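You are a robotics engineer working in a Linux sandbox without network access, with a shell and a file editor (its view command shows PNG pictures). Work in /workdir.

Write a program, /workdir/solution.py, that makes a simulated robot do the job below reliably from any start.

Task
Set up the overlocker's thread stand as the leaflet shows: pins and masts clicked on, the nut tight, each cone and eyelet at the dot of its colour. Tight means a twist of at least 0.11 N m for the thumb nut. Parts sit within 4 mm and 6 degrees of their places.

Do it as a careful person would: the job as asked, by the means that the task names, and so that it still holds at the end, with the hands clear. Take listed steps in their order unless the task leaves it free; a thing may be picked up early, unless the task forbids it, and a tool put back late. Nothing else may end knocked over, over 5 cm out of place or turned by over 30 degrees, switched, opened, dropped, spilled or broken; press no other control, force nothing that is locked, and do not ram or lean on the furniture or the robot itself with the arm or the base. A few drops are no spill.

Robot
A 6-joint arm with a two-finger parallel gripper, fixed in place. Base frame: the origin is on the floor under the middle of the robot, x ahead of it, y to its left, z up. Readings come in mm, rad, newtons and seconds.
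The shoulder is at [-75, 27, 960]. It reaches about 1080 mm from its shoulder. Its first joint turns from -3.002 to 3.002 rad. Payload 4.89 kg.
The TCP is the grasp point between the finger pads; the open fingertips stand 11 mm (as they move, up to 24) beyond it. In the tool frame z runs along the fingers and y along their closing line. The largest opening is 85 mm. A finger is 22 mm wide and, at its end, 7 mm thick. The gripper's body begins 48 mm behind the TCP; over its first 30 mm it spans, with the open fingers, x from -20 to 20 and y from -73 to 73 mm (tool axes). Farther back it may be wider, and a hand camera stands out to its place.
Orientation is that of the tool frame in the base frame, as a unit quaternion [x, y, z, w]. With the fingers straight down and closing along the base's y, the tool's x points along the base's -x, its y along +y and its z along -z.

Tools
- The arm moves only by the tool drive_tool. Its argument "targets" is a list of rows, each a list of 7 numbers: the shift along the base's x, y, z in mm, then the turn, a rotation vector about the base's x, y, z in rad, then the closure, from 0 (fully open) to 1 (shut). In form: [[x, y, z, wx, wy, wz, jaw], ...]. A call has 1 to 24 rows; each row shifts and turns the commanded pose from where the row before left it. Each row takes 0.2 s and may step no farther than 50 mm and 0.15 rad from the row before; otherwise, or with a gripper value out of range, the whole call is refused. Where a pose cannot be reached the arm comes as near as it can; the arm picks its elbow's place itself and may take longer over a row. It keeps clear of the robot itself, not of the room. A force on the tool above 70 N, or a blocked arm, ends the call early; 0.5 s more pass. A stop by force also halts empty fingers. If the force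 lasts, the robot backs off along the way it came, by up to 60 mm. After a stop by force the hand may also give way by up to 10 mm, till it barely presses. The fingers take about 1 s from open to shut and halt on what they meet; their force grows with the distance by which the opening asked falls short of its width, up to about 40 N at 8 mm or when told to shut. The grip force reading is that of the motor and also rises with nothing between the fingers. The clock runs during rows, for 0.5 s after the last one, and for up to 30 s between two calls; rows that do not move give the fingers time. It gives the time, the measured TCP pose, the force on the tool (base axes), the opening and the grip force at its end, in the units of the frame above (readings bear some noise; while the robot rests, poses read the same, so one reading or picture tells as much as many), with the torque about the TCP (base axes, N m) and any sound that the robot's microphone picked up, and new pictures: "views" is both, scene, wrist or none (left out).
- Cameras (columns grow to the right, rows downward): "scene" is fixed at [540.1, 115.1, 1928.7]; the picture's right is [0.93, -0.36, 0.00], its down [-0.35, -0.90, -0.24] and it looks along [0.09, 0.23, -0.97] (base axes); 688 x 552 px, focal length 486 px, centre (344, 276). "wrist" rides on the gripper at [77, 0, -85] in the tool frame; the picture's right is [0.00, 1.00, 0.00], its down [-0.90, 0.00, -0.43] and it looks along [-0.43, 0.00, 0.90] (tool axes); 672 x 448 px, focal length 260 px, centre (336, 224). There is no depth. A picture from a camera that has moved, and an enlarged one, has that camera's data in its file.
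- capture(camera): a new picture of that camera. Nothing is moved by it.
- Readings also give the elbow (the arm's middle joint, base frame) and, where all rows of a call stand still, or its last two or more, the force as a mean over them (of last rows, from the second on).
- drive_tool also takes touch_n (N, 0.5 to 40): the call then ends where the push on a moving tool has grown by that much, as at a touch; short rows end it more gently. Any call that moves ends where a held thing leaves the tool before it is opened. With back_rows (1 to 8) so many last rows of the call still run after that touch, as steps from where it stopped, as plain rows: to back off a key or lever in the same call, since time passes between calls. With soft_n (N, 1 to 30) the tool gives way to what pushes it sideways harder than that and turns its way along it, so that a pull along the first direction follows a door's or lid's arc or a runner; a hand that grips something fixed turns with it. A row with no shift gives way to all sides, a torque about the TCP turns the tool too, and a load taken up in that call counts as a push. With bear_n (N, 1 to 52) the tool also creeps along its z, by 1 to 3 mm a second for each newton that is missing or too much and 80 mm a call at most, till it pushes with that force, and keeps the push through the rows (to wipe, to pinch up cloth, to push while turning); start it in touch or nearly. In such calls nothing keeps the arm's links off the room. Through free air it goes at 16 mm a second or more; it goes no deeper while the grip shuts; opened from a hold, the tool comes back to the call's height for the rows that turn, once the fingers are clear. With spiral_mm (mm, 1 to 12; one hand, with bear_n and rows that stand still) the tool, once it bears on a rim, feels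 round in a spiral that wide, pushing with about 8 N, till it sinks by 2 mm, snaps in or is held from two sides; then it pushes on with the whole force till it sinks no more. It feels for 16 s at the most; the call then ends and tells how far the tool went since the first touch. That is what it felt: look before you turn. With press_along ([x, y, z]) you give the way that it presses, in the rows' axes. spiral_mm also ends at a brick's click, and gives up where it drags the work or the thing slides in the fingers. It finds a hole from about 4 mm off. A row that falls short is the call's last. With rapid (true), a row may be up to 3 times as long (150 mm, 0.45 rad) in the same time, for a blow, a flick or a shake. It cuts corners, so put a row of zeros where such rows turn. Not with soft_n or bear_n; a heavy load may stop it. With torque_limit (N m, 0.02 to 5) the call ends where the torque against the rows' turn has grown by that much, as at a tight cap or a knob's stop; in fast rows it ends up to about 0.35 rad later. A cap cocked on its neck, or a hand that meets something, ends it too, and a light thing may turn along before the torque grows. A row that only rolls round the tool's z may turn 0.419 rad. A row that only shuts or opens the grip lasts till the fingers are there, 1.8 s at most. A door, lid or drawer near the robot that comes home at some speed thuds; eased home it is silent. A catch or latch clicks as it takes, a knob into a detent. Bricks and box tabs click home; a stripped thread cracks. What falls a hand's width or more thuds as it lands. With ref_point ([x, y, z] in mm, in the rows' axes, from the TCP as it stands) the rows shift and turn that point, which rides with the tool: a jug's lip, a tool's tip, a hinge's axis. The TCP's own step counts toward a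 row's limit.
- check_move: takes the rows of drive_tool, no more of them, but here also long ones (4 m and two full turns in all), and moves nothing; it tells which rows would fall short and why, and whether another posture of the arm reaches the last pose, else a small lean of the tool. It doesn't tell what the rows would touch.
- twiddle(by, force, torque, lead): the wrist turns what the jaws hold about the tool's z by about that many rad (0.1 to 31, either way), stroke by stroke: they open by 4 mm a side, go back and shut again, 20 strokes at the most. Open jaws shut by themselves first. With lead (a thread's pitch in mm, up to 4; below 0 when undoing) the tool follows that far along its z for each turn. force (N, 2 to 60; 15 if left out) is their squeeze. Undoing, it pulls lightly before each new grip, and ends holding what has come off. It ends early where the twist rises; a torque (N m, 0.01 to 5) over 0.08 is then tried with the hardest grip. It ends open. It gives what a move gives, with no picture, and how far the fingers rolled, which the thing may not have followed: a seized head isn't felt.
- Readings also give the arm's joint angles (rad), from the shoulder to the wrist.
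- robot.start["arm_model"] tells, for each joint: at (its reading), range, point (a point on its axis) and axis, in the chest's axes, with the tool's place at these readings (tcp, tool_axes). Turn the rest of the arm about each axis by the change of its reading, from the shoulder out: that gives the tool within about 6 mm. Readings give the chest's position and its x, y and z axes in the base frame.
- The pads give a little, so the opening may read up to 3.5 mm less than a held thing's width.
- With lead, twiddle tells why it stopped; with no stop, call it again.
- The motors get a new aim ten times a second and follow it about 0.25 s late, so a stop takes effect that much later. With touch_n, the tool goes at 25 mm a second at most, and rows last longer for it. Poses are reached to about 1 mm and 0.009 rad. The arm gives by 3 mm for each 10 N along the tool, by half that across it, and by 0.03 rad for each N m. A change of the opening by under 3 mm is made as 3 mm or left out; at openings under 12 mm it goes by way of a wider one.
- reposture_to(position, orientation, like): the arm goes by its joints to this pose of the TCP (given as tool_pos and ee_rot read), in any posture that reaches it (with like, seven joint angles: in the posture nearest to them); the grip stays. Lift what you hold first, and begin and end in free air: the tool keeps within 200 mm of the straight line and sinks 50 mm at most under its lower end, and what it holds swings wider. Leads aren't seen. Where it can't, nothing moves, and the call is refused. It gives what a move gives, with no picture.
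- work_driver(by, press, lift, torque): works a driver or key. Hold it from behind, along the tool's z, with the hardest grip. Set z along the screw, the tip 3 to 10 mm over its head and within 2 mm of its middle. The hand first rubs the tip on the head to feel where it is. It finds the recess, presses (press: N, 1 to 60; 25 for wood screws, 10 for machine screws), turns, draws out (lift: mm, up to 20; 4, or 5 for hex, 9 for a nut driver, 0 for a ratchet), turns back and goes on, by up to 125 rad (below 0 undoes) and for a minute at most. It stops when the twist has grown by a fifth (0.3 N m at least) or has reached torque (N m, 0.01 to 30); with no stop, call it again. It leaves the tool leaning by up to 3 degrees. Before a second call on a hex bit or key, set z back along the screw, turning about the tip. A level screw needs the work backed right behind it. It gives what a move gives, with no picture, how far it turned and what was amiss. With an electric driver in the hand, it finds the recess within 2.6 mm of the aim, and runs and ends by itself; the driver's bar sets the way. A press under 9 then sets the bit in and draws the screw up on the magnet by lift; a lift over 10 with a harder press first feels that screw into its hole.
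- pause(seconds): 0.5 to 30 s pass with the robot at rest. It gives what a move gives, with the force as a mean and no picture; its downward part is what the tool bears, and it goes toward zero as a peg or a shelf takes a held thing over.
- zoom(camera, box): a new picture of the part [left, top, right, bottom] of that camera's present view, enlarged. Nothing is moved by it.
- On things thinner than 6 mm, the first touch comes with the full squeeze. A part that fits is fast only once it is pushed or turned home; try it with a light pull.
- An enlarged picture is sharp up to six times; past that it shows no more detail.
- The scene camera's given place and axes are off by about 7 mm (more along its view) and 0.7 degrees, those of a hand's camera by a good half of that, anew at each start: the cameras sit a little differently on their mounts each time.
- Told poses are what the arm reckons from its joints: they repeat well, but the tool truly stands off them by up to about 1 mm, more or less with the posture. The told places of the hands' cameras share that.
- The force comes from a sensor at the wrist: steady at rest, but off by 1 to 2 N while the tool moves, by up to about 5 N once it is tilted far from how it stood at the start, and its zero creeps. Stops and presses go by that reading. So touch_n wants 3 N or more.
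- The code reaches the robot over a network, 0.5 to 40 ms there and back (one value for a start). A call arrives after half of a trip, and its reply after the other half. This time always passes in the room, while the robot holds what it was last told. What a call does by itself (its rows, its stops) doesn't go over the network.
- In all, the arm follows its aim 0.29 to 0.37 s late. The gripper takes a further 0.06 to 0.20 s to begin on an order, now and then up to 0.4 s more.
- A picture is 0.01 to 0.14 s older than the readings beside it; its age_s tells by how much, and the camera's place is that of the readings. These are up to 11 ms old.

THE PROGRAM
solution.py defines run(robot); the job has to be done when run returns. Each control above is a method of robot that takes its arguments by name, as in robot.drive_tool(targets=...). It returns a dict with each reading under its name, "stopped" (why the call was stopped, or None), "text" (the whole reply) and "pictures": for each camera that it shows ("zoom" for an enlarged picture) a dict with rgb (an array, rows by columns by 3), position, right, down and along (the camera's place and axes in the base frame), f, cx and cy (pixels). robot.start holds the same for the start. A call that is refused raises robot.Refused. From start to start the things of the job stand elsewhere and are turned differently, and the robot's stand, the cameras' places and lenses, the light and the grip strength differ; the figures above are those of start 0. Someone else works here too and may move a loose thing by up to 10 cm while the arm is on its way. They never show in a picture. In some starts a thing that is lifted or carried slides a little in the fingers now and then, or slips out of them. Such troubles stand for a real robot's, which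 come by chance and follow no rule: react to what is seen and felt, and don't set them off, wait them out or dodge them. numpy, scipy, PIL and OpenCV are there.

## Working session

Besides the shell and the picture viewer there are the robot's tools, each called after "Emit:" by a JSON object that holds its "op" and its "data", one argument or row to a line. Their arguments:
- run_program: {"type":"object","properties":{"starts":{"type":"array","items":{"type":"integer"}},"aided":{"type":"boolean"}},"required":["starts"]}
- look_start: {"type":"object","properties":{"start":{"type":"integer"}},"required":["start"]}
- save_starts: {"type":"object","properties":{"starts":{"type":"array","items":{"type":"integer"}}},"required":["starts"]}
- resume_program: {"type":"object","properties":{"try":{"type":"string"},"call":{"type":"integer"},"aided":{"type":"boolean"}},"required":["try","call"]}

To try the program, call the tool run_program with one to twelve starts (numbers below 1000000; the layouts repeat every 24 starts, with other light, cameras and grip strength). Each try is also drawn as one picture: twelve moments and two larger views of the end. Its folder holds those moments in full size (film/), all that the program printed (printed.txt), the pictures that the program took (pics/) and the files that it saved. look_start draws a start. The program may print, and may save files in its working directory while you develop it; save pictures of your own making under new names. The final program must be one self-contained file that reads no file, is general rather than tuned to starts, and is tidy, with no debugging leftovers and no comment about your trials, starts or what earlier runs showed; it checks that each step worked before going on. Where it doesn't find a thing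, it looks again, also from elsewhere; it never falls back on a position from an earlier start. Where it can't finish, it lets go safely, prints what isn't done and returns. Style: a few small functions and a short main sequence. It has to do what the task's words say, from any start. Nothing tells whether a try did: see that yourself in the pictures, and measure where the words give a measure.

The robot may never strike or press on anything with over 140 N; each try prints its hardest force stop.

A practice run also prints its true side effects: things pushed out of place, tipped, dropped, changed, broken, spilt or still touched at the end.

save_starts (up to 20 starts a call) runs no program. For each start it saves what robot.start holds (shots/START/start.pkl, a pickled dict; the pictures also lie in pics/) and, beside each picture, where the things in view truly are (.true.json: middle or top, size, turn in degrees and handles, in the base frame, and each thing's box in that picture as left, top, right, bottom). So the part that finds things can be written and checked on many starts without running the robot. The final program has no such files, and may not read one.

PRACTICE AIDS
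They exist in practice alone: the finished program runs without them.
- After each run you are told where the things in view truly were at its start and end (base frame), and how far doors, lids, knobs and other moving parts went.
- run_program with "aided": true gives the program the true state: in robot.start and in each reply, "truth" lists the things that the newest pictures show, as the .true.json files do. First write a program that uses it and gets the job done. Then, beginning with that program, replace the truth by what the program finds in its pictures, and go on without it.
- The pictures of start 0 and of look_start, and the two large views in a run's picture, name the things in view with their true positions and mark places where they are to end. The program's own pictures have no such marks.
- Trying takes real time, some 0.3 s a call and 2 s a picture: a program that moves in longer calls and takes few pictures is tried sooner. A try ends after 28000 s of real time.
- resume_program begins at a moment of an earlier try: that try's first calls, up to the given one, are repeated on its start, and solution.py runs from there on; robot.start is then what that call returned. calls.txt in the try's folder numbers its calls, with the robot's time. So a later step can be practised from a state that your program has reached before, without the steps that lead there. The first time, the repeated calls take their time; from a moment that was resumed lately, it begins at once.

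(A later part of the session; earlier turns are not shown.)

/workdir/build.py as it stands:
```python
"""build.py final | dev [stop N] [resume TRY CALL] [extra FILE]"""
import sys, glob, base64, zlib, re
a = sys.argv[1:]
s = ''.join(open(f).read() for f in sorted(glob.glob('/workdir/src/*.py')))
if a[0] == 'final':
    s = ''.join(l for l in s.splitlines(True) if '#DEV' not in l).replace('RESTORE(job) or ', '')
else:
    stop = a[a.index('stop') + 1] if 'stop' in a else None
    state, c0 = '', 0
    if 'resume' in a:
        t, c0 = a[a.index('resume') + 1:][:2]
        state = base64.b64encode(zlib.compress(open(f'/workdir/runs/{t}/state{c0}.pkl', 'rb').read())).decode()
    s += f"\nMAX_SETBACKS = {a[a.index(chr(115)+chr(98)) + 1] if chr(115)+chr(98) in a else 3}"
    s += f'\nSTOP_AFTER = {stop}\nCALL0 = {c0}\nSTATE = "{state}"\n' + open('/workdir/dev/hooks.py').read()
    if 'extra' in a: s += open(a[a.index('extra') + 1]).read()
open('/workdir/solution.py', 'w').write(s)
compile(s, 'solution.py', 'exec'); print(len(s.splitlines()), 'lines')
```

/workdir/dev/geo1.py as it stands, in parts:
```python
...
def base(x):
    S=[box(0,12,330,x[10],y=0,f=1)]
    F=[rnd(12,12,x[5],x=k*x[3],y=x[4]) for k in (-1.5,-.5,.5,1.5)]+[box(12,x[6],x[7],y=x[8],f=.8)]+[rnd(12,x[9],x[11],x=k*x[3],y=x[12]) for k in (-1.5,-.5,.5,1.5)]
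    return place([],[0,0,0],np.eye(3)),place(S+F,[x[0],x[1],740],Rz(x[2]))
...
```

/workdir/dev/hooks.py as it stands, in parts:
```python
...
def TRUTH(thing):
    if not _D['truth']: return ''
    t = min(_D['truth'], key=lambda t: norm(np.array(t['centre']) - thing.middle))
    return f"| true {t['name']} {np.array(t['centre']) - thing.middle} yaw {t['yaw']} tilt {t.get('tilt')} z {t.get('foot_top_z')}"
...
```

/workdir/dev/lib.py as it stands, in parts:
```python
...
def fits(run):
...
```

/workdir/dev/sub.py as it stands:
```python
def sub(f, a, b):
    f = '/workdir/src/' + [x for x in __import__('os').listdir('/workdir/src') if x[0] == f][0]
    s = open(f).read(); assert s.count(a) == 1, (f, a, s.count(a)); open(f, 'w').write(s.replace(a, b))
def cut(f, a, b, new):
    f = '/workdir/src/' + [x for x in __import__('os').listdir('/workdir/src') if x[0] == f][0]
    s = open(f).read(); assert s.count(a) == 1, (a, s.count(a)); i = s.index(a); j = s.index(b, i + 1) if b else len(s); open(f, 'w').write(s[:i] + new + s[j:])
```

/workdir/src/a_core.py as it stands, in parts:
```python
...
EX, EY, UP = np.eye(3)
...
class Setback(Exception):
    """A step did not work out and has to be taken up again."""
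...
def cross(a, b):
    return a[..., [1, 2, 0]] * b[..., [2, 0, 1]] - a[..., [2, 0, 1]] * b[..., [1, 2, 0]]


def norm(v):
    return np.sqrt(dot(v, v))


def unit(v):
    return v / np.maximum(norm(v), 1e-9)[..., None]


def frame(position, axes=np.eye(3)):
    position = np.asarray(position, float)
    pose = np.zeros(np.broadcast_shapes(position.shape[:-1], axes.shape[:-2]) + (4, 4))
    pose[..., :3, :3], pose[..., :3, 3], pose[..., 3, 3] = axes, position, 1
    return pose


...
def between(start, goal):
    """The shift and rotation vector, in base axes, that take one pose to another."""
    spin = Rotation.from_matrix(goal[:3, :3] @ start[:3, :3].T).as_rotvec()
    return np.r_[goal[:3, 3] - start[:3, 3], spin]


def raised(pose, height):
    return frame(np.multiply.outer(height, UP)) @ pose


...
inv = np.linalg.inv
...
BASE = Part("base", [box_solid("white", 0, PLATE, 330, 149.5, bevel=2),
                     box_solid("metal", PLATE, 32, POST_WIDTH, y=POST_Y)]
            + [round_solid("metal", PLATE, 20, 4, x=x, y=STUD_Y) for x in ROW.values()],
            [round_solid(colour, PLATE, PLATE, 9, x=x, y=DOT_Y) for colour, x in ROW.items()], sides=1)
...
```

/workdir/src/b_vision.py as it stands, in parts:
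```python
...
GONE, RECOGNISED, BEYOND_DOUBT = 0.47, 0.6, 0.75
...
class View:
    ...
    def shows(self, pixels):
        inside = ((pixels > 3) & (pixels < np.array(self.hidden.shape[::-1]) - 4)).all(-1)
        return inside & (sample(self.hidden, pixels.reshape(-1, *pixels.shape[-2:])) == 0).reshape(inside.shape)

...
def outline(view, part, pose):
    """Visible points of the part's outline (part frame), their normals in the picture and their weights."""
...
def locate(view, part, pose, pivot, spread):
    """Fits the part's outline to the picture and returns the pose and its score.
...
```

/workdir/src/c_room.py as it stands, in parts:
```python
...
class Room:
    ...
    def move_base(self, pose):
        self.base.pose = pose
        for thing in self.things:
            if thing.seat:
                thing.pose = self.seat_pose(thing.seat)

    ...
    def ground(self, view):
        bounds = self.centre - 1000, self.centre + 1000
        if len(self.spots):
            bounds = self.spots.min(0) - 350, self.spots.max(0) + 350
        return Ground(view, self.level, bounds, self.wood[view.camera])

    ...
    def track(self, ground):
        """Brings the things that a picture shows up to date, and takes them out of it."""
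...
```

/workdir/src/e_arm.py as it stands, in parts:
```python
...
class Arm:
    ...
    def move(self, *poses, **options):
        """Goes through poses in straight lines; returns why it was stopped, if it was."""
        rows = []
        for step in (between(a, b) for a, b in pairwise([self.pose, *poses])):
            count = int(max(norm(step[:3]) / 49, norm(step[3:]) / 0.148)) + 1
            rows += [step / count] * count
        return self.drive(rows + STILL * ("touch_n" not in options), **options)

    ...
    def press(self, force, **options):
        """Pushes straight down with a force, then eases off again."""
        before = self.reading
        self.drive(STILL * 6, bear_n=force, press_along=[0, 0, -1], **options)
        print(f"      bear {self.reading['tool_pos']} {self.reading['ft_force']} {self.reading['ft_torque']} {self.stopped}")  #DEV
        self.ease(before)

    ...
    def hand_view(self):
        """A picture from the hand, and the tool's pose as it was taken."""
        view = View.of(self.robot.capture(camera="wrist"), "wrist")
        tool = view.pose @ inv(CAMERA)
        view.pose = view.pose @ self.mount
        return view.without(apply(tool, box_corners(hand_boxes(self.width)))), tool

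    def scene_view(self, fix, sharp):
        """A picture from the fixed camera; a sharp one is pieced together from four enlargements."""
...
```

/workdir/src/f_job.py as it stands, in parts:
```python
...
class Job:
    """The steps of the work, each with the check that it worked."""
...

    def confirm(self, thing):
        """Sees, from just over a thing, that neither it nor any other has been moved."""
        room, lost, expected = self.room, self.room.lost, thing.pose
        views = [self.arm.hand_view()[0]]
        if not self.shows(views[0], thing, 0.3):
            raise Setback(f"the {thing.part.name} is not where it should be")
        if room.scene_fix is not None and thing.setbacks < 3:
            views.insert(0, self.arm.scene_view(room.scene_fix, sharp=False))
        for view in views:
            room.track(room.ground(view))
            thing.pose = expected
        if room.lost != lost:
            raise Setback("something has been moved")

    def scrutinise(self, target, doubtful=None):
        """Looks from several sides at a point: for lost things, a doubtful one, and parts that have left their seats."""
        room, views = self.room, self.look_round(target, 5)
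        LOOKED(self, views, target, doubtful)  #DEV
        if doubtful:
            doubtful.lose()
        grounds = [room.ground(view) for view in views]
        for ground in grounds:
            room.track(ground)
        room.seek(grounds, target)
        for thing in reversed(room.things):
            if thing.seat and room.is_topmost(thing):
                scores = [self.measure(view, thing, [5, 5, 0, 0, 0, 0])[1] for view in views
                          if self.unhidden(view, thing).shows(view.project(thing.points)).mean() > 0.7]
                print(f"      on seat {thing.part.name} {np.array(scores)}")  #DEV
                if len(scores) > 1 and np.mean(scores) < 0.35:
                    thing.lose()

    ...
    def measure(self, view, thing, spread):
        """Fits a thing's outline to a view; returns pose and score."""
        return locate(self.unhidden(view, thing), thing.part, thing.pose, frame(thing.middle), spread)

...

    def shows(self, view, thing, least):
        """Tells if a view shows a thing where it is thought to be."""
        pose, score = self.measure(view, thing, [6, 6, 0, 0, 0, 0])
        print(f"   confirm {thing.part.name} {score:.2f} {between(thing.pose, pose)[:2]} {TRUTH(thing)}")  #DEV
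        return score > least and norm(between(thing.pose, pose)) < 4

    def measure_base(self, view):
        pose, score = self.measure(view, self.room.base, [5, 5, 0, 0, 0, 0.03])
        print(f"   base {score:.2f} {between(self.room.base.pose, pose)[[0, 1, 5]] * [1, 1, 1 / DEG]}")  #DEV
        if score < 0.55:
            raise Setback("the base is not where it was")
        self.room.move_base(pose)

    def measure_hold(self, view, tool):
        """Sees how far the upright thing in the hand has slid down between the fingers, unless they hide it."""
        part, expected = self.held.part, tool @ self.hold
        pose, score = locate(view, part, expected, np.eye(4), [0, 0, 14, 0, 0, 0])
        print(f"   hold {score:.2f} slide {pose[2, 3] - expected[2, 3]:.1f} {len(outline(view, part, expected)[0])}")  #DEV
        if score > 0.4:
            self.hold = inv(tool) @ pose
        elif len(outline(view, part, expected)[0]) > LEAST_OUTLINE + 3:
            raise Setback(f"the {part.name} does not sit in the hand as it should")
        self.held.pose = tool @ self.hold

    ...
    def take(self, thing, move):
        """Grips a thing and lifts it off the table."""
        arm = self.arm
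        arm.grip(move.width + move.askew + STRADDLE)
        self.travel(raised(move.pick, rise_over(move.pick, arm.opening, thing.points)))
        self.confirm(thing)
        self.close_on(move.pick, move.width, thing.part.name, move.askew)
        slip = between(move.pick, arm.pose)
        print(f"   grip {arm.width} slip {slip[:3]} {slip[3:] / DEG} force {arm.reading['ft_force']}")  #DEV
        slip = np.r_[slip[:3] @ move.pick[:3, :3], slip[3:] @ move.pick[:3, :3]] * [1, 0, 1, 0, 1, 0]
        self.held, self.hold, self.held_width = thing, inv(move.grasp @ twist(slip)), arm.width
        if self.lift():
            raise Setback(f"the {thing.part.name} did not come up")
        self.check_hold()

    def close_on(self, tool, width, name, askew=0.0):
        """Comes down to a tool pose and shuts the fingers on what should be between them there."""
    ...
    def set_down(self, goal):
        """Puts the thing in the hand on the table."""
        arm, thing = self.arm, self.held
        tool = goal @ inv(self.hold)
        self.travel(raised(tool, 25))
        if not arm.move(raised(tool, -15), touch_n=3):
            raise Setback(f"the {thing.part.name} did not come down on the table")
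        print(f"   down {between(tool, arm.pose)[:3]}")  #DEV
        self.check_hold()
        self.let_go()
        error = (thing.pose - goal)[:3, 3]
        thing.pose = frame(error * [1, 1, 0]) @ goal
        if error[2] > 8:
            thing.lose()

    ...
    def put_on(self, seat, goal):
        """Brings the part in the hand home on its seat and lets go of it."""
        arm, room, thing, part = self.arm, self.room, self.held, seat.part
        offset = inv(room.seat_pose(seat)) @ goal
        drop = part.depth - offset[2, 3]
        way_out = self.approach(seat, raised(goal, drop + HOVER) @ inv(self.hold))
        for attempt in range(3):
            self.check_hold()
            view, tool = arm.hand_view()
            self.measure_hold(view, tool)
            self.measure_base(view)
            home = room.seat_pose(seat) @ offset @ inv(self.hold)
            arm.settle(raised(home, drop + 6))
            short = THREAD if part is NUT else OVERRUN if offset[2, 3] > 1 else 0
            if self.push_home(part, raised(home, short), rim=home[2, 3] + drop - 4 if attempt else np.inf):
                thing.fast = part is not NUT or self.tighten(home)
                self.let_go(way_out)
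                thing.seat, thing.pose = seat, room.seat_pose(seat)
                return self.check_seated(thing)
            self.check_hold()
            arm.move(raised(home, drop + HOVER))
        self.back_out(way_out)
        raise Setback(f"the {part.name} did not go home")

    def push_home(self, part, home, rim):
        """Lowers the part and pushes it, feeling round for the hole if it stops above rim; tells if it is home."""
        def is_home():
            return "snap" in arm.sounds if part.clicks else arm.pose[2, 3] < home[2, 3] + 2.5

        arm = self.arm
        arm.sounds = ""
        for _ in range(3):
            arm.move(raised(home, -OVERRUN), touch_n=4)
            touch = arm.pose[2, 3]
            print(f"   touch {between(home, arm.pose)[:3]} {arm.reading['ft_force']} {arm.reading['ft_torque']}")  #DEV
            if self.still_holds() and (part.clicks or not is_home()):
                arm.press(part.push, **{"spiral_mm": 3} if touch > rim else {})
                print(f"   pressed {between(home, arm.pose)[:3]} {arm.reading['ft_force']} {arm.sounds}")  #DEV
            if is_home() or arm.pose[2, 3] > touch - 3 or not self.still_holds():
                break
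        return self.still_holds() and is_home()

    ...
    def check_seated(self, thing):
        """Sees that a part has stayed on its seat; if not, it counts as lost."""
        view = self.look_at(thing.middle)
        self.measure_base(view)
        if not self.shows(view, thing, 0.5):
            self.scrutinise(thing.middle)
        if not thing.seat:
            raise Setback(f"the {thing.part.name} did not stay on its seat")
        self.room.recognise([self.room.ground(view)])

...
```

View /workdir/pics/m.png

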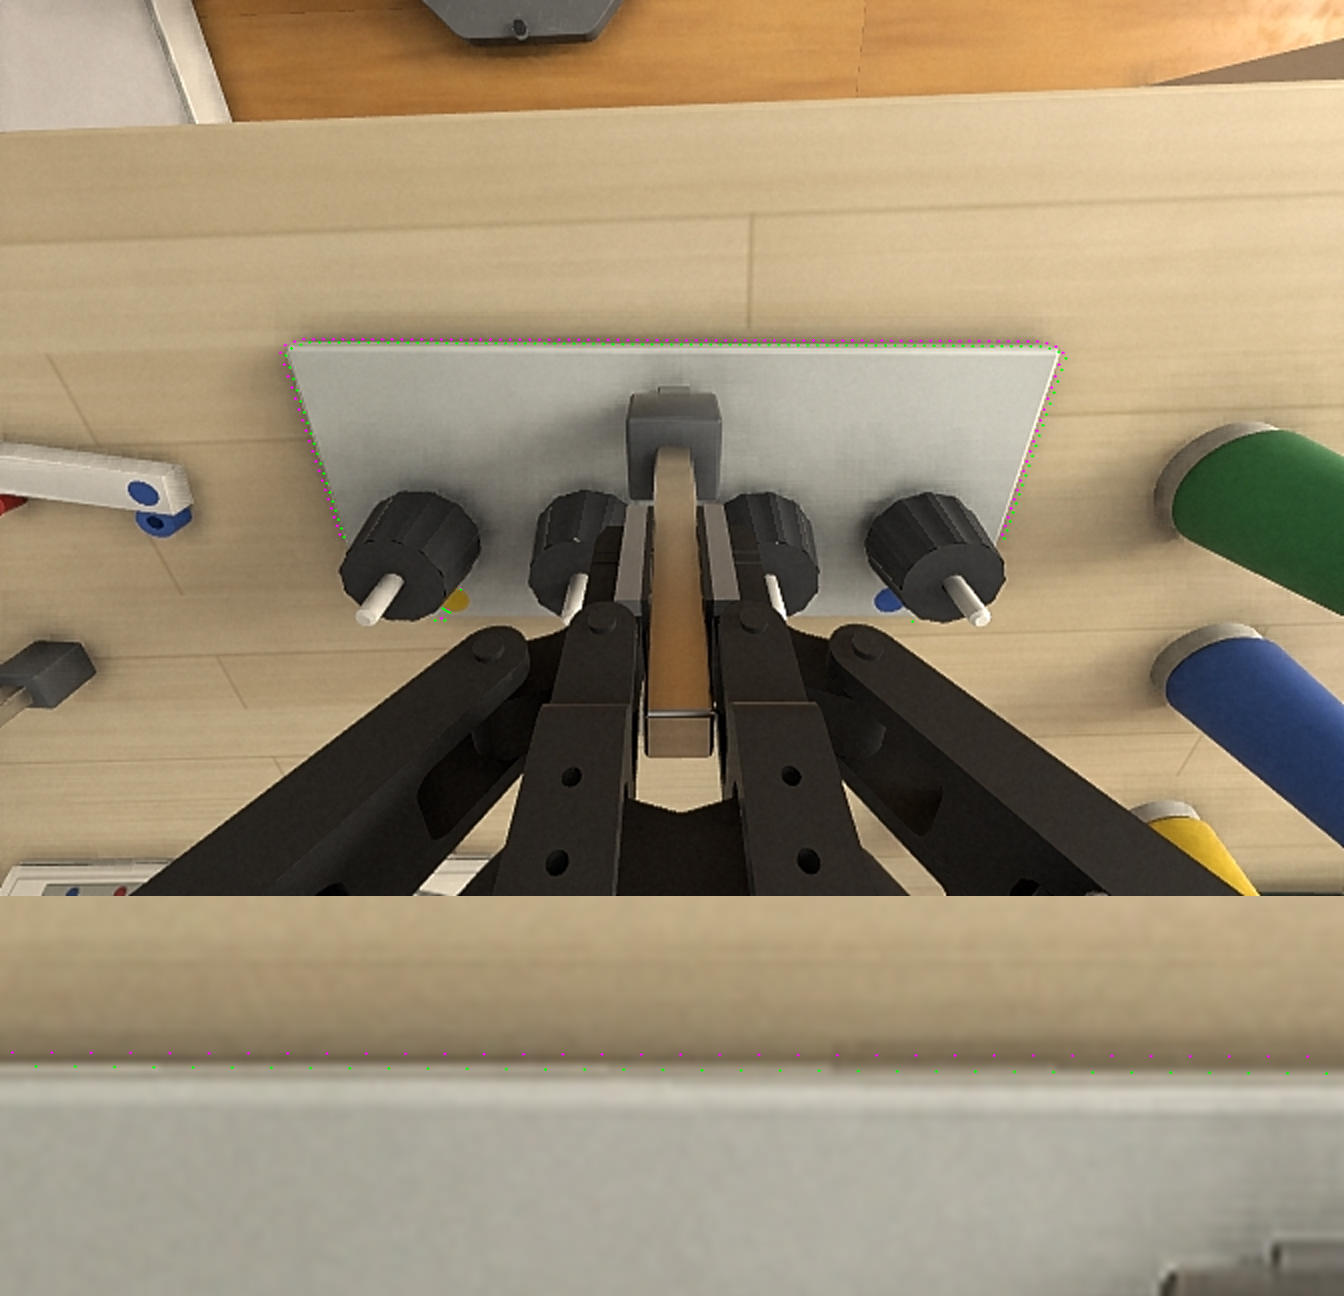

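```bash
cd /workdir; cat > dev/t67c.py <<'E'
exec(open('/workdir/dev/lib.py').read())
rows=[]
for run in sorted(glob.glob('runs/03[458]_*')):
    try: F=fits(os.path.basename(run))
    except Exception as e: print(run,e); continue
    held=None
    for d in F:
        if list(d['spread'])==[0,0,14,0,0,0]: held=(d['call'],d['part'].name)
        if d['part'] is BASE and list(d['spread'])==[5,5,0,0,0,0.03]:
            p,n,w=outline(d['view'],BASE,d['pose'])
            if not len(p): continue
            rows.append((norm(w@n)/w.sum(),(w>0.5).sum(),norm((d['out'][0]-d['pose'])[:2,3]),d['out'][1],held[1] if held and held[0]==d['call'] else '-',run[5:],d['call']))
pickle.dump(rows,open('/tmp/rows.pkl','wb'))
a=np.array([r[:4] for r in rows])
for lo,hi in pairwise([0,.1,.2,.3,.4,.5,.6,1]):
    m=(a[:,0]>=lo)&(a[:,0]<hi)
    if m.any(): print(lo,hi,m.sum(),np.percentile(a[m,2],[50,80,95,100]),'dots',np.percentile(a[m,1],[0,50]))
for lo,hi in pairwise([0,10,30,60,100,1000]):
    m=(a[:,1]>=lo)&(a[:,1]<hi)
    if m.any(): print('dots',lo,hi,m.sum(),np.percentile(a[m,2],[50,80,95,100]))
for r in sorted(rows,key=lambda r:-r[2])[:25]: print(np.array(r[:4]),r[4:])
E
time python3 dev/t67c.py
```

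```text
0 0.1 465 [0.46 0.74 1.13 3.6 ] dots [ 45. 237.]
0.1 0.2 110 [0.52 0.98 1.48 2.16] dots [  9.  176.5]
0.2 0.3 15 [0.5  1.01 3.5  7.53] dots [ 63. 164.]
0.3 0.4 3 [0.76 0.81 0.83 0.84] dots [ 74. 105.]
0.4 0.5 17 [0.47 0.6  1.25 2.56] dots [0. 5.]
0.5 0.6 7 [0.67 1.   1.15 1.18] dots [0. 0.]
0.6 1 13 [1.05 1.37 1.49 1.56] dots [0. 0.]
dots 0 10 26 [0.6  1.18 1.53 2.56]
dots 10 30 3 [1.04 1.05 1.05 1.05]
dots 30 60 4 [0.92 1.08 1.19 1.22]
dots 60 100 13 [0.91 1.39 1.68 1.96]
dots 100 1000 584 [0.46 0.76 1.26 7.53]
[  0.23 454.     7.53   0.05] ('-', '035_start65', 39)
[  0.02 255.     3.6    0.98] ('-', '035_start63', 49)
[0.45 5.   2.56 0.87] ('long mast', '038_start67', 316)
[  0.17 128.     2.16   0.98] ('-', '038_start66', 371)
[ 0.15 79.    1.96  0.98] ('spool pin', '038_start45', 153)
[  0.02 208.     1.81   0.98] ('thumb nut', '038_start89', 365)
[  0.29 165.     1.77   0.98] ('long mast', '035_start37', 445)
[  0.06 182.     1.74   0.9 ] ('guide bar', '034_start41', 340)
[  0.13 192.     1.74   0.93] ('yellow cone', '035_start37', 628)
[  0.05 169.     1.72   0.96] ('cone holder', '035_start38', 245)
[  0.13 178.     1.68   0.97] ('thumb nut', '035_start37', 524)
[  0.03 256.     1.63   0.98] ('-', '034_start39', 49)
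[  0.04 197.     1.62   0.98] ('-', '038_start45', 163)
[0.64 0.   1.56 0.97] ('thumb nut', '038_start67', 635)
[  0.   356.     1.55   0.98] ('-', '034_start41', 47)
[  0.02 236.     1.5    0.94] ('cone holder', '035_start38', 264)
[ 0.12 79.    1.5   0.94] ('spool pin', '034_start39', 111)
[  0.05 172.     1.5    0.97] ('cone holder', '035_start37', 252)
[  0.14 208.     1.49   0.94] ('blue cone', '035_start65', 487)
[  0.03 304.     1.48   0.95] ('cone holder', '035_start60', 307)
[  0.17 154.     1.47   0.97] ('-', '035_start37', 513)
[  0.01 390.     1.46   0.97] ('long mast', '035_start60', 368)
[0.65 0.   1.45 0.97] ('thumb nut', '034_start23', 423)
[  0.2  118.     1.45   0.98] ('-', '038_start67', 585)
[  0.04 180.     1.44   0.88] ('guide bar', '035_start38', 392)
real	0m35.119s
user	0m31.502s
sys	0m1.485s
```

```bash
cd /workdir; cat > dev/t67d.py <<'E'
exec(open('/workdir/dev/lib.py').read())
import collections
R=collections.defaultdict(list)
for run in sorted(glob.glob('runs/03[458]_*')):
    F=fits(os.path.basename(run)); conf=None
    for d in F:
        if list(d['spread'])==[6,6,0,0,0,0]: conf=d
        if list(d['spread'])==[0,0,14,0,0,0] and conf is not None and conf['part'] is d['part']:
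            part,tool,e=d['part'],d['tool'],d['pose']
            def ax(t): y=unit(t[:3,1]*[1,1,0]); return np.c_[cross(y,UP),y,UP]
            c=(conf['out'][0]-conf['pose'])[:3,3]@ax(conf['tool'])
            p,s=locate(d['view'],part,e,frame(e[:3,3],ax(tool)),[4,0,14,0,0,0]); h=(p-e)[:3,3]@ax(tool)
            R['cone' if part.name.endswith(' cone') else part.name].append((c[0],c[1],h[0],h[2],(d['out'][0]-e)[2,3],s,d['out'][1]))
            conf=None
for k,r in R.items():
    a=np.array(r); a=a[a[:,5]>0.4]
    print(k,len(a),'confirm x',a[:,0].mean().round(2),a[:,0].std().round(2),'y',a[:,1].mean().round(2),a[:,1].std().round(2),'hold x',a[:,2].mean().round(2),a[:,2].std().round(2),'corr',np.corrcoef(a[:,0],a[:,2])[0,1].round(2),'diff sd',(a[:,0]-a[:,2]).std().round(2),'z2',np.percentile(a[:,3],[5,25,50,75,95]),'z1',np.percentile(a[:,4],[5,25,50,75,95]))
print(np.array(R['long mast']))
E
time python3 dev/t67d.py
```

```text
spool pin 81 confirm x -0.06 0.26 y -0.08 0.25 hold x -0.08 0.42 corr 0.11 diff sd 0.46 z2 [-0.81 -0.54 -0.37 -0.24 -0.03] z1 [-1.3  -0.86 -0.52 -0.08  0.2 ]
cone holder 72 confirm x -0.27 0.35 y -0.0 0.27 hold x 0.02 0.51 corr 0.37 diff sd 0.5 z2 [-1.38 -0.57 -0.36 -0.13  0.03] z1 [-1.46 -0.76 -0.39 -0.08  0.45]
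long mast 23 confirm x 0.63 0.56 y 0.08 0.45 hold x 0.77 0.8 corr 0.47 diff sd 0.74 z2 [-11.23  -1.92  -1.    -0.54   1.76] z1 [-10.99  -1.45   0.62   1.68   2.88]
mast extension 18 confirm x 0.53 0.5 y 0.14 0.39 hold x 1.6 0.74 corr 0.54 diff sd 0.63 z2 [-6.54 -3.31 -2.93 -2.43 -2.23] z1 [-4.12 -1.72 -1.39 -1.12  0.24]
guide bar 18 confirm x -0.15 0.34 y -0.08 0.37 hold x -0.24 0.63 corr 0.43 diff sd 0.58 z2 [-1.85 -0.1   0.07  0.26  0.43] z1 [-2.99 -0.68 -0.19  0.19  1.02]
thumb nut 18 confirm x -0.47 0.25 y 0.08 0.17 hold x 0.73 0.52 corr -0.12 diff sd 0.6 z2 [-2.6  -2.13 -1.75 -1.46 -0.92] z1 [-1.79 -1.15 -0.97 -0.46  0.15]
cone 68 confirm x 0.41 0.7 y 0.11 0.54 hold x 0.17 0.83 corr 0.75 diff sd 0.55 z2 [-2.12 -0.54 -0.28  0.03  0.29] z1 [-1.96 -0.5  -0.23  0.03  0.42]
[[  0.14   0.06  -1.16   1.02  -2.12   0.9    0.91]
 [  0.06  -0.04  -0.74  -0.42  -2.15   0.93   0.94]
 [  0.5   -1.23   0.79  -1.85  -0.3    0.91   0.89]
 [  0.36  -0.09   1.57  -1.6    2.88   0.91   0.89]
 [  0.16   0.6    0.85  -0.79   1.39   0.93   0.92]
 [  0.56  -0.04  11.63 -25.65 -16.5    0.25   0.15]
 [  0.32   0.2    0.81  -0.2    1.78   0.94   0.92]
 [  0.     0.3    0.04 -12.   -11.97   0.86   0.86]
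 [  0.37   0.29   0.86  -4.29  -1.98   0.89   0.9 ]
 [  0.49  -0.27   1.39  -2.5    1.48   0.93   0.9 ]
 [  0.5   -0.2    0.51  -1.97  -0.56   0.93   0.92]
 [  0.98   0.36   0.14   2.44   2.8    0.93   0.93]
 [  0.3    0.61   2.12 -16.83 -12.62   0.93   0.84]
 [  0.13  -0.23   0.51  -0.66   0.62   0.92   0.92]
 [  0.45  -0.7   -0.08  -0.75  -0.95   0.94   0.94]
 [  0.71   0.91   1.78   0.65   5.81   0.93   0.9 ]
 [  0.42  -0.06  -0.09   1.85   1.59   0.92   0.92]
 [  1.53  -0.06   1.14  -4.02  -1.94   0.9    0.87]
 [  0.71   0.27   0.72  -1.04   0.42   0.88   0.86]
 [  1.94   0.11   1.36  -0.84   1.42   0.86   0.83]
 [  1.97   0.04   1.78  -1.15   2.85   0.86   0.82]
 [  1.51   0.52   1.49  -1.     2.63   0.87   0.86]
 [  0.5   -0.21   0.57  -0.83   0.54   0.94   0.93]
 [  0.47   0.55   1.39  -1.88   1.56   0.93   0.91]]
real	0m37.507s
user	0m36.460s
sys	0m0.866s
```

```bash
cd /workdir; grep -A1 "did not come down" runs/038_start67/printed.txt | cut -c1-330; sed -n 1,3p runs/038_start67/calls.txt | cut -c1-200; awk '$1>=276 && $1<=293' runs/038_start67/calls.txt | cut -c1-200; grep -c "did not come down" runs/0[23]*/printed.txt | grep -v ":0"
```

```text
Setback: the long mast did not come down on the table.
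   last: clock: 628.4 | tool_pos: [277.2, -667.4, 790.9] | ee_rot: [0.445, 0.767, -0.231, 0.4] | ft_force: [-0.4, 0.2, 1.0] | ft_torque: [0.04, 0.07, 0.11] | gripper_width: 12.0 | gripper_force: 34.8 | joint angles: [-1.602, 0.88, 0.0, 2.004, 3.765, 1.127, -0.339] | elbow: [57.1, -327.0, 1230.9] | joints allow a turn about th
1 1.8 s drive_tool
2 4.5 s drive_tool
3 4.6 s capture
276 628.4 s drive_tool
277 630.3 s drive_tool
278 632.1 s drive_tool
279 634.4 s drive_tool
280 635.4 s drive_tool
281 637.1 s drive_tool
282 642.1 s drive_tool
283 644.3 s drive_tool
284 645.6 s drive_tool
285 648.8 s drive_tool
286 654.4 s drive_tool
287 655.7 s drive_tool
288 655.8 s capture
289 655.8 s zoom
290 655.9 s zoom
291 656.0 s zoom
292 656.0 s zoom
293 664.0 s drive_tool
runs/038_start67/printed.txt:1
```

```bash
cd /workdir; cat > /tmp/e.py <<'E'
exec(open('/workdir/dev/sub.py').read())
cut('f','    def confirm(self, thing):','    def scrutinise','''    def confirm(self, thing):
        """Sees, from just over a thing, that neither it nor any other has been moved, and refines its pose."""
        room, lost, views = self.room, self.room.lost, [self.arm.hand_view()[0]]
        pose, score = self.sight(views[0], thing)
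        if score < 0.3:
            raise Setback(f"the {thing.part.name} is not where it should be")
        pose = pose if score > BEYOND_DOUBT else thing.pose
        if room.scene_fix is not None and thing.setbacks < 3:
            views.insert(0, self.arm.scene_view(room.scene_fix, sharp=False))
        for view in views:
            room.track(room.ground(view))
            thing.pose = pose
        if room.lost != lost:
            raise Setback("something has been moved")

''')
cut('f','    def shows(self, view, thing, least):','    def measure_base','''    def sight(self, view, thing):
        """Like measure, but the score is nil unless the thing is where it was thought to be."""
        pose, score = self.measure(view, thing, [6, 6, 0, 0, 0, 0])
        print(f"   confirm {thing.part.name} {score:.2f} {between(thing.pose, pose)[:2]} {TRUTH(thing)}")  #DEV
        return pose, score * (norm(between(thing.pose, pose)) < 4)

''')
sub('f','if not self.shows(view, thing, 0.5):','if self.sight(view, thing)[1] < 0.5:')
sub('f','''        self.confirm(thing)
        self.close_on(move.pick, move.width, thing.part.name, move.askew)
        slip = between(move.pick, arm.pose)
''','''        planned = thing.pose
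        self.confirm(thing)
        pick = thing.pose @ inv(planned) @ move.pick
        self.close_on(pick, move.width, thing.part.name, move.askew)
        slip = between(pick, arm.pose)
''')
sub('f','slip = np.r_[slip[:3] @ move.pick[:3, :3], slip[3:] @ move.pick[:3, :3]] * [1, 0, 1, 0, 1, 0]','slip = np.r_[slip[:3] @ pick[:3, :3], slip[3:] @ pick[:3, :3]] * [1, 0, 1, 0, 1, 0]')
sub('f','''    def measure_hold(self, view, tool):
        """Sees how far the upright thing in the hand has slid down between the fingers, unless they hide it."""
        part, expected = self.held.part, tool @ self.hold
        pose, score = locate(view, part, expected, np.eye(4), [0, 0, 14, 0, 0, 0])
        print(f"   hold {score:.2f} slide {pose[2, 3] - expected[2, 3]:.1f} {len(outline(view, part, expected)[0])}")  #DEV
''','''    def measure_hold(self, view, tool, pressed):
        """Sees how far the upright thing in the hand has slid between the fingers, unless they hide it.

        Its own weight only draws it down; once pressed on something, it may have slid sideways too.
        """
        part, expected = self.held.part, tool @ self.hold
        pose, score = locate(view, part, expected, tool if pressed else np.eye(4), [6 * pressed, 0, 14, 0, 0, 0])
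        print(f"   hold {score:.2f} slide {pose[2, 3] - expected[2, 3]:.1f} {len(outline(view, part, expected)[0])} {(pose - expected)[:2, 3]}")  #DEV
''')
sub('f','self.measure_hold(view, tool)','self.measure_hold(view, tool, pressed=attempt > 0)')
sub('f','''            if self.push_home(part, raised(home, short), rim=home[2, 3] + drop - 4 if attempt else np.inf):
''','''            if self.push_home(part, raised(home, short), attempt):
''')
sub('f','''    def push_home(self, part, home, rim):
        """Lowers the part and pushes it, feeling round for the hole if it stops above rim; tells if it is home."""
''','''    def push_home(self, part, home, attempt):
        """Lowers the part and pushes it; tells if it is home. Later attempts push harder and feel round for the hole."""
''')
sub('f','''                arm.press(part.push, **{"spiral_mm": 3} if touch > rim else {})
''','''                on_rim = attempt and touch > home[2, 3] + min(part.depth / 2, 10)
                arm.press(part.push * (1 + attempt / 4), **{"spiral_mm": 4} if on_rim else {})
''')
sub('f','if not arm.move(raised(tool, -15), touch_n=3):','if not arm.move(raised(tool, -30), touch_n=3):')
E
python3 /tmp/e.py; grep -n "bear \[" runs/03[3458]*/printed.txt | grep -v None | cut -c1-260 | head; ls runs/038_start67/state*.pkl | tr '\n' ' '
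```

```text
runs/034_start23/printed.txt:124:      bear [639.7, 523.3, 801.1] [1.1, -1.1, 4.0] [0.0, 0.06, 0.0] stopped in row 6: it sank and bears again, or is held from two sides; the commanded pose is now the measured one
runs/034_start23/printed.txt:178:      bear [689.6, 468.7, 790.2] [0.7, 0.5, 1.6] [-0.07, 0.14, -0.03] stopped in row 6: it sank and bears again, or is held from two sides; the commanded pose is now the measured one
runs/035_start60/printed.txt:161:      bear [496.9, 487.1, 800.5] [0.5, 1.6, 2.4] [0.05, 0.07, -0.03] stopped in row 6: it sank and bears again, or is held from two sides; the commanded pose is now the measured one
runs/035_start63/printed.txt:215:      bear [651.7, 614.4, 971.2] [1.2, -0.1, 1.7] [0.02, 0.09, 0.02] stopped in row 6: it sank and bears again, or is held from two sides; the commanded pose is now the measured one
runs/035_start63/printed.txt:233:      bear [652.1, 614.5, 988.2] [1.0, 0.1, 1.7] [0.03, 0.14, 0.03] stopped in row 6: it sank and bears again, or is held from two sides; the commanded pose is now the measured one
runs/038_start67/printed.txt:400:      bear [508.1, -229.7, 988.7] [-2.0, -0.6, 0.1] [0.16, -0.22, 0.03] stopped in row 6: it sank and bears again, or is held from two sides; the commanded pose is now the measured one
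runs/038_start87/printed.txt:212:      bear [627.7, 614.2, 828.8] [0.5, -0.6, 2.4] [-0.03, 0.08, -0.01] stopped in row 6: it sank and bears again, or is held from two sides; the commanded pose is now the measured one
runs/038_start67/state0.pkl runs/038_start67/state106.pkl runs/038_start67/state120.pkl runs/038_start67/state135.pkl runs/038_start67/state157.pkl runs/038_start67/state172.pkl runs/038_start67/state193.pkl runs/038_start67/state211.pkl runs/038_start67/state229.pkl runs/038_start67/state247.pkl runs/038_start67/state265.pkl runs/038_start67/state292.pkl runs/038_start67/state33.pkl runs/038_start67/state360.pkl runs/038_start67/state423.pkl runs/038_start67/state485.pkl runs/038_start67/state53.pkl runs/038_start67/state554.pkl runs/038_start67/state585.pkl runs/038_start67/state605.pkl runs/038_start67/state624.pkl runs/038_start67/state68.pkl runs/038_start67/state735.pkl runs/038_start67/state756.pkl runs/038_start67/state777.pkl runs/038_start67/state795.pkl runs/038_start67/state816.pkl runs/038_start67/state88.pkl 
```

```bash
cd /workdir; cat > /tmp/e.py <<'E'
exec(open('/workdir/dev/sub.py').read())
sub('f','on_rim = attempt and touch > home[2, 3] + min(part.depth / 2, 10)','on_rim = attempt and touch > home[2, 3] + part.depth / 4')
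E
python3 /tmp/e.py; sed -n 1,46p dev/hooks.py; sed -n 61,90p dev/hooks.py; cat > dev/offset.py <<'E'

_mb = Job.measure_base
_OFF = iter([(3.2, 1.5)] * 3 + [(-1.0, 3.6)] * 3 + [(-2.8, -2.4)] * 3 + [(2.5, -2.5)] * 30)
_cur = {}
def _measure_base(self, view):
    _mb(self, view)
    if self.held:
        off = _cur.setdefault(self.held.part.name, [(3.2, 1.5), (-1.0, 3.4), (-2.6, -2.2), (2.4, -2.4)][len(_cur) % 4])
        self.room.move_base(frame([*off, 0]) @ self.room.base.pose)
Job.measure_base = _measure_base
E
python3 build.py dev sb 6 stop 14 resume 038_start67 292 extra dev/offset.py
```

```text
# ---- development hooks
import pickle, base64, time, traceback, zlib
np.set_printoptions(precision=2, suppress=True, linewidth=220)
_D = dict(calls=0, truth=[], t0=time.time(), n=0)
_PARTS = {p.name: p for p in [BASE, PIN, HOLDER, MAST, EXTENSION, BAR, NUT, *CONES.values()]}
_SEATS = [s for step in LEAFLET for s in step]
def TRUTH(thing):
    if not _D['truth']: return ''
    t = min(_D['truth'], key=lambda t: norm(np.array(t['centre']) - thing.middle))
    return f"| true {t['name']} {np.array(t['centre']) - thing.middle} yaw {t['yaw']} tilt {t.get('tilt')} z {t.get('foot_top_z')}"
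def CHECKPOINT(job):
    r = job.room
    st = dict(room={k: v for k, v in vars(r).items() if k not in ('things', 'base')}, base=r.base.pose, mount=job.arm.mount, opening=job.arm.opening,
              things=[(t.part.name, t.pose, _SEATS.index(t.seat) if t.seat else None) for t in r.things], reading={k: v for k, v in job.arm.reading.items() if k != 'pictures'})
    pickle.dump(st, open(f"state{_D['calls']}.pkl", 'wb'))
    print(f"@call {_D['calls']} clock {job.arm.reading['clock']} real {time.time() - _D['t0']:.0f} cpu {time.process_time():.0f}")
    if STOP_AFTER is not None:
        _D['n'] += 1
        if _D['n'] > STOP_AFTER: raise SystemExit
def RESTORE(job):
    if not STATE: return False
    st = pickle.loads(zlib.decompress(base64.b64decode(STATE))); r = job.room
    vars(r).update(st['room']); r.base.pose = st['base']; job.arm.mount = st['mount']; job.arm.opening = st['opening']; job.arm.reading = st['reading']
    for t, (n, p, s) in zip(r.things, st['things']): t.pose, t.seat = p, None if s is None else _SEATS[s]
    _D['calls'] = CALL0
    return True
class _Spy:
    def __init__(s, robot):
        s.robot, s.Refused, s.start = robot, robot.Refused, robot.start
        if STATE: s.start = dict(s.start, pictures=dict(scene=dict(rgb=np.full((40, 40, 3), 99, np.uint8), position=[0, 0, 2000], right=[1, 0, 0], down=[0, -1, 0], along=[0, 0, -1], f=1, cx=1, cy=1)))
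    def __getattr__(s, name):
        def call(**kw):
            r = getattr(s.robot, name)(**kw); _D['calls'] += 1; _D['last'] = r.get('text')
            if r.get('pictures') and 'truth' in r: _D['truth'] = r['truth']
            if r.get('stopped') and 'touch_n' not in kw and 'bear_n' not in kw or r.get('heard') not in (None, 'snap'): print('   !', _D['calls'], name, r['stopped'], r.get('heard'))
            return r
        return call
_run = run
def run(robot):
    try: _run(_Spy(robot))
    except SystemExit: pass
    except Exception: print(traceback.format_exc()[-700:], _D.get('last'))
    print(f"end calls {_D['calls']} real {time.time() - _D['t0']:.0f} cpu {time.process_time():.0f} mem {__import__('resource').getrusage(0).ru_maxrss // 1000}")
_locate = locate
_restore2 = RESTORE
def RESTORE(job):
    ok = _restore2(job); job.has_bearings = ok
    return ok
def _room_state(r):
    return dict(room={k: v for k, v in vars(r).items() if k not in ('things', 'base')}, base=r.base.pose, things=[(t.part.name, t.pose, _SEATS.index(t.seat) if t.seat else None) for t in r.things])
def LOOKED(job, views, target, doubtful):
    print(f"   look round {target} call {_D['calls']}")
    pickle.dump(dict(_room_state(job.room), views=[(np.uint8(np.clip(v.rgb, 0, 255)), v.hidden, v.pose, v.f, v.centre, v.camera) for v in views], target=target, doubtful=doubtful and job.room.things.index(doubtful), truth=_D['truth']), open(f"look{_D['calls']}.pkl", 'wb'))
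2279 lines
```

Emit:
{"op": "resume_program", "data": {
  "try": "038_start67",
  "call": 292
}}

```text
start 67: the program ran to its end; ended at 1298 s after 294 calls; force stops 0; side effects: none; picture: runs/039_start67/film.png
truly, at the start (base frame, mm): thread stand base middle [543.0, -267.0, 756.0], turned 43.0 degrees; cone holder middle [552.0, -601.0, 756.0], turned -179.0 degrees; thread cone middle [1003.0, -236.0, 795.0], turned 101.0 degrees; cone holder middle [472.0, -648.0, 756.0], turned 100.0 degrees; thread cone middle [740.0, -76.0, 795.0], turned -134.0 degrees; cone holder middle [790.0, -424.0, 756.0], turned 46.0 degrees; thread cone middle [873.0, -323.0, 795.0], turned -149.0 degrees; cone holder middle [594.0, -470.0, 756.0], turned 149.0 degrees; thread cone middle [862.0, -136.0, 795.0], turned 44.0 degrees; thread guide bar middle [262.0, -507.0, 746.0], turned 34.0 degrees; long mast middle [367.0, -714.0, 752.0], turned -3.0 degrees; mast extension middle [358.0, -596.0, 796.0], turned -141.0 degrees; spool pin middle [843.0, -2.0, 748.0], turned 32.0 degrees; spool pin middle [759.0, 26.0, 773.0], turned -101.0 degrees; spool pin middle [677.0, -51.0, 748.0], turned -158.0 degrees; spool pin middle [542.0, -41.0, 745.0], turned 158.0 degrees
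truly, at the end (base frame, mm): thread stand base middle [543.0, -267.0, 756.0], turned 43.0 degrees; cone holder middle [638.0, -196.0, 780.0], turned -136.0 degrees; thread cone middle [468.0, -357.0, 807.0], turned -161.0 degrees; cone holder middle [467.0, -356.0, 780.0], turned 80.0 degrees; thread cone middle [522.0, -305.0, 807.0], turned -16.0 degrees; cone holder middle [580.0, -249.0, 780.0], turned 89.0 degrees; thread cone middle [580.0, -248.0, 807.0], turned -16.0 degrees; cone holder middle [523.0, -303.0, 780.0], turned 104.0 degrees; thread cone middle [639.0, -196.0, 807.0], turned 177.0 degrees; thread guide bar middle [513.0, -234.0, 950.0], turned 42.0 degrees; long mast middle [508.0, -229.0, 815.0], turned 133.0 degrees; mast extension middle [508.0, -229.0, 911.0], turned -137.0 degrees; thumb nut middle [508.0, -229.0, 964.0], turned 49.0 degrees
[-0.61  0.58  1.55  1.82  1.42 -2.7 ]
   confirm blue cone 0.93 [ 0.06 -0.13] 
   grip 48.4 slip [-0.08 -0.19  0.17] [-0.36  0.19  0.  ] force [-1.8, 0.4, 1.2]
   route 13 nodes of 458 least 25 lows [ 44  44  52  65  79 100 127]
   hold 0.94 slide -0.4 205 [0. 0.]
   base 0.98 [ 0.85 -1.12  0.14]
   touch [-0.81 -0.74 -0.04] [-3.7, -0.5, -0.3] [0.11, -0.23, -0.09]
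   base 0.98 [-3.49 -1.44 -0.1 ]
   confirm blue cone 0.97 [1.94 0.2 ] 
@call 519 clock 1137.5 real 1395 cpu 53
   examine red cone 0.94 [ 874.18 -322.07  795.92] moved [-6.  0.  0.] 
   plan red cone cost 17 w 48 askew 0.0 up 1 seat True lean 20->20 q [-0.53  0.93  1.13  2.41  1.57 -0.01] -> [-0.76  0.5   1.69  1.89  1.38 -2.6 ]
   confirm red cone 0.89 [-0.39  1.65] 
   grip 48.4 slip [0.15 0.14 0.37] [ 0.19 -0.09  0.13] force [-2.5, -0.4, 0.4]
   route 14 nodes of 711 least 21 lows [41 45 53 34 47 63 83]
   hold 0.93 slide -0.1 205 [0. 0.]
   base 0.97 [-0.03  0.17  0.06]
   touch [ 0.53 -0.96 -0.09] [-2.0, -1.3, -0.1] [0.01, -0.29, -0.09]
   base 0.97 [ 0.57 -3.1  -0.06]
   confirm red cone 0.93 [-0.64  2.29] 
@call 542 clock 1190.7 real 1451 cpu 64
   examine green cone 0.97 [740.2  -76.53 795.92] moved [ 0.  -1.5  0. ] 
   plan green cone cost 19 w 48 askew 0.0 up 1 seat True lean 20->20 q [-0.32  0.56  1.84  2.75  1.55 -0.05] -> [-0.89  0.47  1.74  1.89  1.42 -2.72]
   confirm green cone 0.92 [0.6  0.15] 
   grip 48.4 slip [-0.47  0.61 -0.63] [ 0.14 -0.12  0.2 ] force [-2.1, 0.3, 0.5]
   route 18 nodes of 1036 least 24 lows [43 41 43 49 58 36 48 64 84]
   hold 0.95 slide -0.2 203 [0. 0.]
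   base 0.98 [ 0.1   0.02 -0.01]
   touch [ 0.06  0.61 -0.03] [-2.3, 0.4, 0.0] [0.1, -0.3, -0.14]
   base 0.97 [2.42 2.74 0.05]
   confirm green cone 0.93 [-2.52 -1.86] 
@call 563 clock 1240.7 real 1499 cpu 75
   examine yellow cone 0.94 [1004.04 -236.55  795.92] moved [-9.  -4.5  0. ] 
   plan yellow cone cost 19 w 48 askew 0.0 up 1 seat True lean 25->25 q [-0.4   1.17  0.7   2.3   1.51 -0.12] -> [-1.07  0.47  1.75  1.83  1.36 -2.66]
   confirm yellow cone 0.86 [ 0.3  -1.18] 
   grip 48.4 slip [-0.35 -0.26  0.64] [ 0.01 -0.05  0.06] force [-1.7, 0.9, 0.2]
   route 22 nodes of 1315 least 21 lows [49 50 53 58 33 41 48 56 33 44 89]
   hold 0.87 slide -2.5 209 [0. 0.]
   base 0.97 [-0.21  0.07 -0.09]
   touch [-0.49 -0.2   0.15] [-2.6, -0.6, -0.1] [0.03, -0.33, -0.15]
   base 0.95 [-2.55  2.9   0.08]
   confirm yellow cone 0.93 [ 2.23 -1.88] 
The thread stand is set up.
end calls 586 real 1545 cpu 83 mem 346
```

```bash
cd /workdir; sed -n 1,110p runs/039_start67/printed.txt | cut -c1-190 | grep -v -E "sighting|   fit |on seat|last:|route|roll"
```

```text
@call 292 clock 655.7 real 504 cpu 1
   look round [ 242.81 -659.59  788.67] call 304
   follow guide bar 0.57 bare 0.01
   sought long mast 0.82 [ 242.81 -659.59  804.01] slant 0 
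   settled [ 242.81 -659.59  803.67] slant 0 astray False seat False 
   follow guide bar 0.60 bare 0.01
   examine long mast 0.83 [ 242.81 -659.59  803.67] moved [0. 0. 0.] 
   plan long mast cost 6 w 12 askew 0.0 up 1 seat True lean 0->0 q [-1.5   0.64  1.56  2.2   1.57 -0.1 ] -> [-0.74  0.28  2.11  2.39  1.57  0.07]
   confirm long mast 0.86 [ 0.26 -1.59] 
   grip 12.0 slip [0.28 0.   0.38] [0.16 0.01 0.25] force [-1.2, 0.6, -0.4]
   hold 0.93 slide -3.8 55 [0. 0.]
   base 0.88 [ 2.89 -0.5  -0.16]
   touch [ 0.46 -0.41 19.62] [-1.0, 0.5, 0.4] [-0.03, -0.1, 0.01]
      bear [514.5, -229.5, 865.2] [-1.3, 3.8, 26.9] [0.15, -0.05, 0.02] None
   pressed [ 0.46 -0.41 19.52] [-0.7, -0.6, 2.6] 
   hold 0.91 slide 0.2 56 [-0.49  0.53]
   base 0.91 [-3.5  -1.6   0.17]
   touch [ 0.27 -0.28 19.57] [-2.2, 0.2, 1.1] [-0.02, -0.31, 0.0]
      bear [509.0, -230.4, 842.1] [-3.2, -0.1, 1.8] [0.05, -0.12, -0.02] stopped in row 6: it sank and bears again, or is held from two sides; the commanded pose is now the measured one
   pressed [-4.83 -0.88 -3.43] [-2.5, -0.1, 0.1] snap
   base 0.97 [-5.17 -0.93 -0.13]
   confirm long mast 0.81 [ 0.24 -0.9 ] 
@call 332 clock 750.4 real 626 cpu 19
   examine mast extension 0.88 [ 358.7  -596.61  797.17] moved [ 1.5 -1.5  0. ] 
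   plan mast extension cost 0 w 22 askew 0.0 up 1 seat True lean 0->0 q [-1.31  0.6   1.61  2.21  1.57 -0.4 ] -> [-0.74  0.1   1.98  2.08  1.57  0.08]
   confirm mast extension 0.83 [0.13 0.09] 
   grip 21.6 slip [-0.04 -0.32  0.27] [0.15 0.31 0.01] force [-1.5, 0.1, 0.0]
   hold 0.61 slide -2.4 101 [0. 0.]
   base 0.97 [ 0.56 -0.16  0.1 ]
   touch [ 0.13  0.18 19.63] [-2.1, 0.3, 1.0] [-0.02, -0.3, 0.01]
      bear [508.9, -226.8, 972.2] [-3.2, 2.3, 27.2] [0.07, -0.17, 0.01] None
   pressed [ 0.93  0.18 19.33] [-0.4, -0.8, 3.0] 
   hold 0.67 slide 2.2 100 [-1.33  1.41]
   base 0.96 [ 1.2  -3.64 -0.05]
   touch [-0.34  0.12 21.47] [-1.4, 0.1, 1.0] [-0.02, -0.2, 0.01]
      bear [509.8, -232.2, 948.3] [-5.6, 2.9, 0.7] [0.01, -0.28, 0.02] stopped in row 6: it sank and bears again, or is held from two sides; the commanded pose is now the measured one
   pressed [ 0.56 -3.78 -2.43] [-5.7, 2.7, -0.4] snap
   base 0.98 [ 0.51 -3.19 -0.03]
   confirm mast extension 0.77 [-0.11  0.23] 
@call 358 clock 805.2 real 707 cpu 26
   examine guide bar 0.97 [ 258.38 -501.92  747.17] moved [0. 0. 0.] 
   plan guide bar cost 35 w 22 askew 0.0 up 1 seat True lean 0->0 q [-1.45  0.5   2.05  2.55  1.57  1.1 ] -> [-0.74  0.08  1.94  2.02  1.57  1.65]
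   confirm guide bar 0.95 [ 0.18 -0.02] 
   grip 22.1 slip [-0.4   0.17 -0.13] [-0.01 -0.36 -0.36] force [-1.6, 0.5, 0.2]
   hold 0.89 slide -0.1 372 [0. 0.]
   base 0.98 [-0.55 -0.06 -0.01]
   touch [-0.05  0.4  11.  ] [-0.6, 1.0, 0.6] [-0.05, -0.15, 0.0]
      bear [504.9, -232.3, 981.9] [0.4, 3.0, 6.7] [0.05, -0.17, 0.01] None
   pressed [ 0.05  0.2  10.9 ] [-0.4, 1.3, 2.8] 
   hold 0.90 slide 0.3 372 [0.14 0.14]
   base 0.98 [2.75 1.81 0.03]
   touch [ 0.76  0.34 11.05] [-1.7, 0.7, 2.7] [0.0, -0.28, 0.01]
      bear [508.1, -230.0, 970.8] [-1.3, 0.8, 1.2] [-0.04, -0.22, 0.0] stopped in row 6: it sank and bears again, or is held from two sides; the commanded pose is now the measured one
   pressed [3.06 3.04 0.25] [-1.1, 0.3, 0.6] 
   base 0.98 [1.63 3.37 0.24]
   confirm guide bar 0.90 [ 0.17 -0.11] 
@call 388 clock 862.7 real 812 cpu 35
   examine thumb nut 0.95 [ 220.45 -435.85  748.97] moved [0. 0. 0.] 
   plan thumb nut cost 7 w 26 askew 0.0 up 1 seat True lean 0->0 q [-1.51  0.38  2.27  2.65  1.57  0.06] -> [-0.74  0.06  1.93  1.99  1.57 -0.45]
   confirm thumb nut 0.96 [0.09 0.34] 
   grip 25.2 slip [-0.07 -0.46  0.31] [0.16 0.32 0.  ] force [-1.8, 0.2, 0.3]
   hold 0.82 slide -0.5 37 [0. 0.]
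   base 0.97 [1.82 0.05 0.05]
   touch [0.44 0.24 4.87] [-1.6, -0.2, 1.0] [0.04, -0.21, -0.01]
      bear [512.1, -231.9, 994.4] [-2.1, 0.2, 5.1] [0.04, -0.2, 0.0] None
   pressed [0.54 0.04 4.77] [-2.4, 0.3, 3.0] 
   hold 0.86 slide -1.1 37 [ 0.85 -0.26]
   base 0.93 [-2.07  2.52 -0.  ]
   touch [-0.03 -0.94  3.65] [-3.5, 0.6, -0.1] [-0.03, -0.47, -0.01]
      bear [506.4, -228.8, 989.4] [1.8, -0.6, -2.4] [-0.15, -0.33, 0.02] stopped in row 6: it sank and bears again, or is held from two sides; the commanded pose is now the measured one
   pressed [-4.43  2.76 -1.45] [0.4, -0.5, -0.8] 
   base 0.97 [-3.58  2.57 -0.08]
   confirm thumb nut 0.96 [ 0.56 -0.2 ] 
@call 498 clock 1087.1 real 1341 cpu 44
   examine blue cone 0.98 [ 862.7  -135.12  795.92] moved [ 0.  -1.5  0. ] 
   plan blue cone cost 14 w 48 askew 0.0 up 1 seat True lean 20->20 q [-0.34  0.8   1.39  2.54  1.54 -0.07] -> [-0.61  0.58  1.55  1.82  1.42 -2.7 ]
   confirm blue cone 0.93 [ 0.06 -0.13] 
   grip 48.4 slip [-0.08 -0.19  0.17] [-0.36  0.19  0.  ] force [-1.8, 0.4, 1.2]
   hold 0.94 slide -0.4 205 [0. 0.]
```

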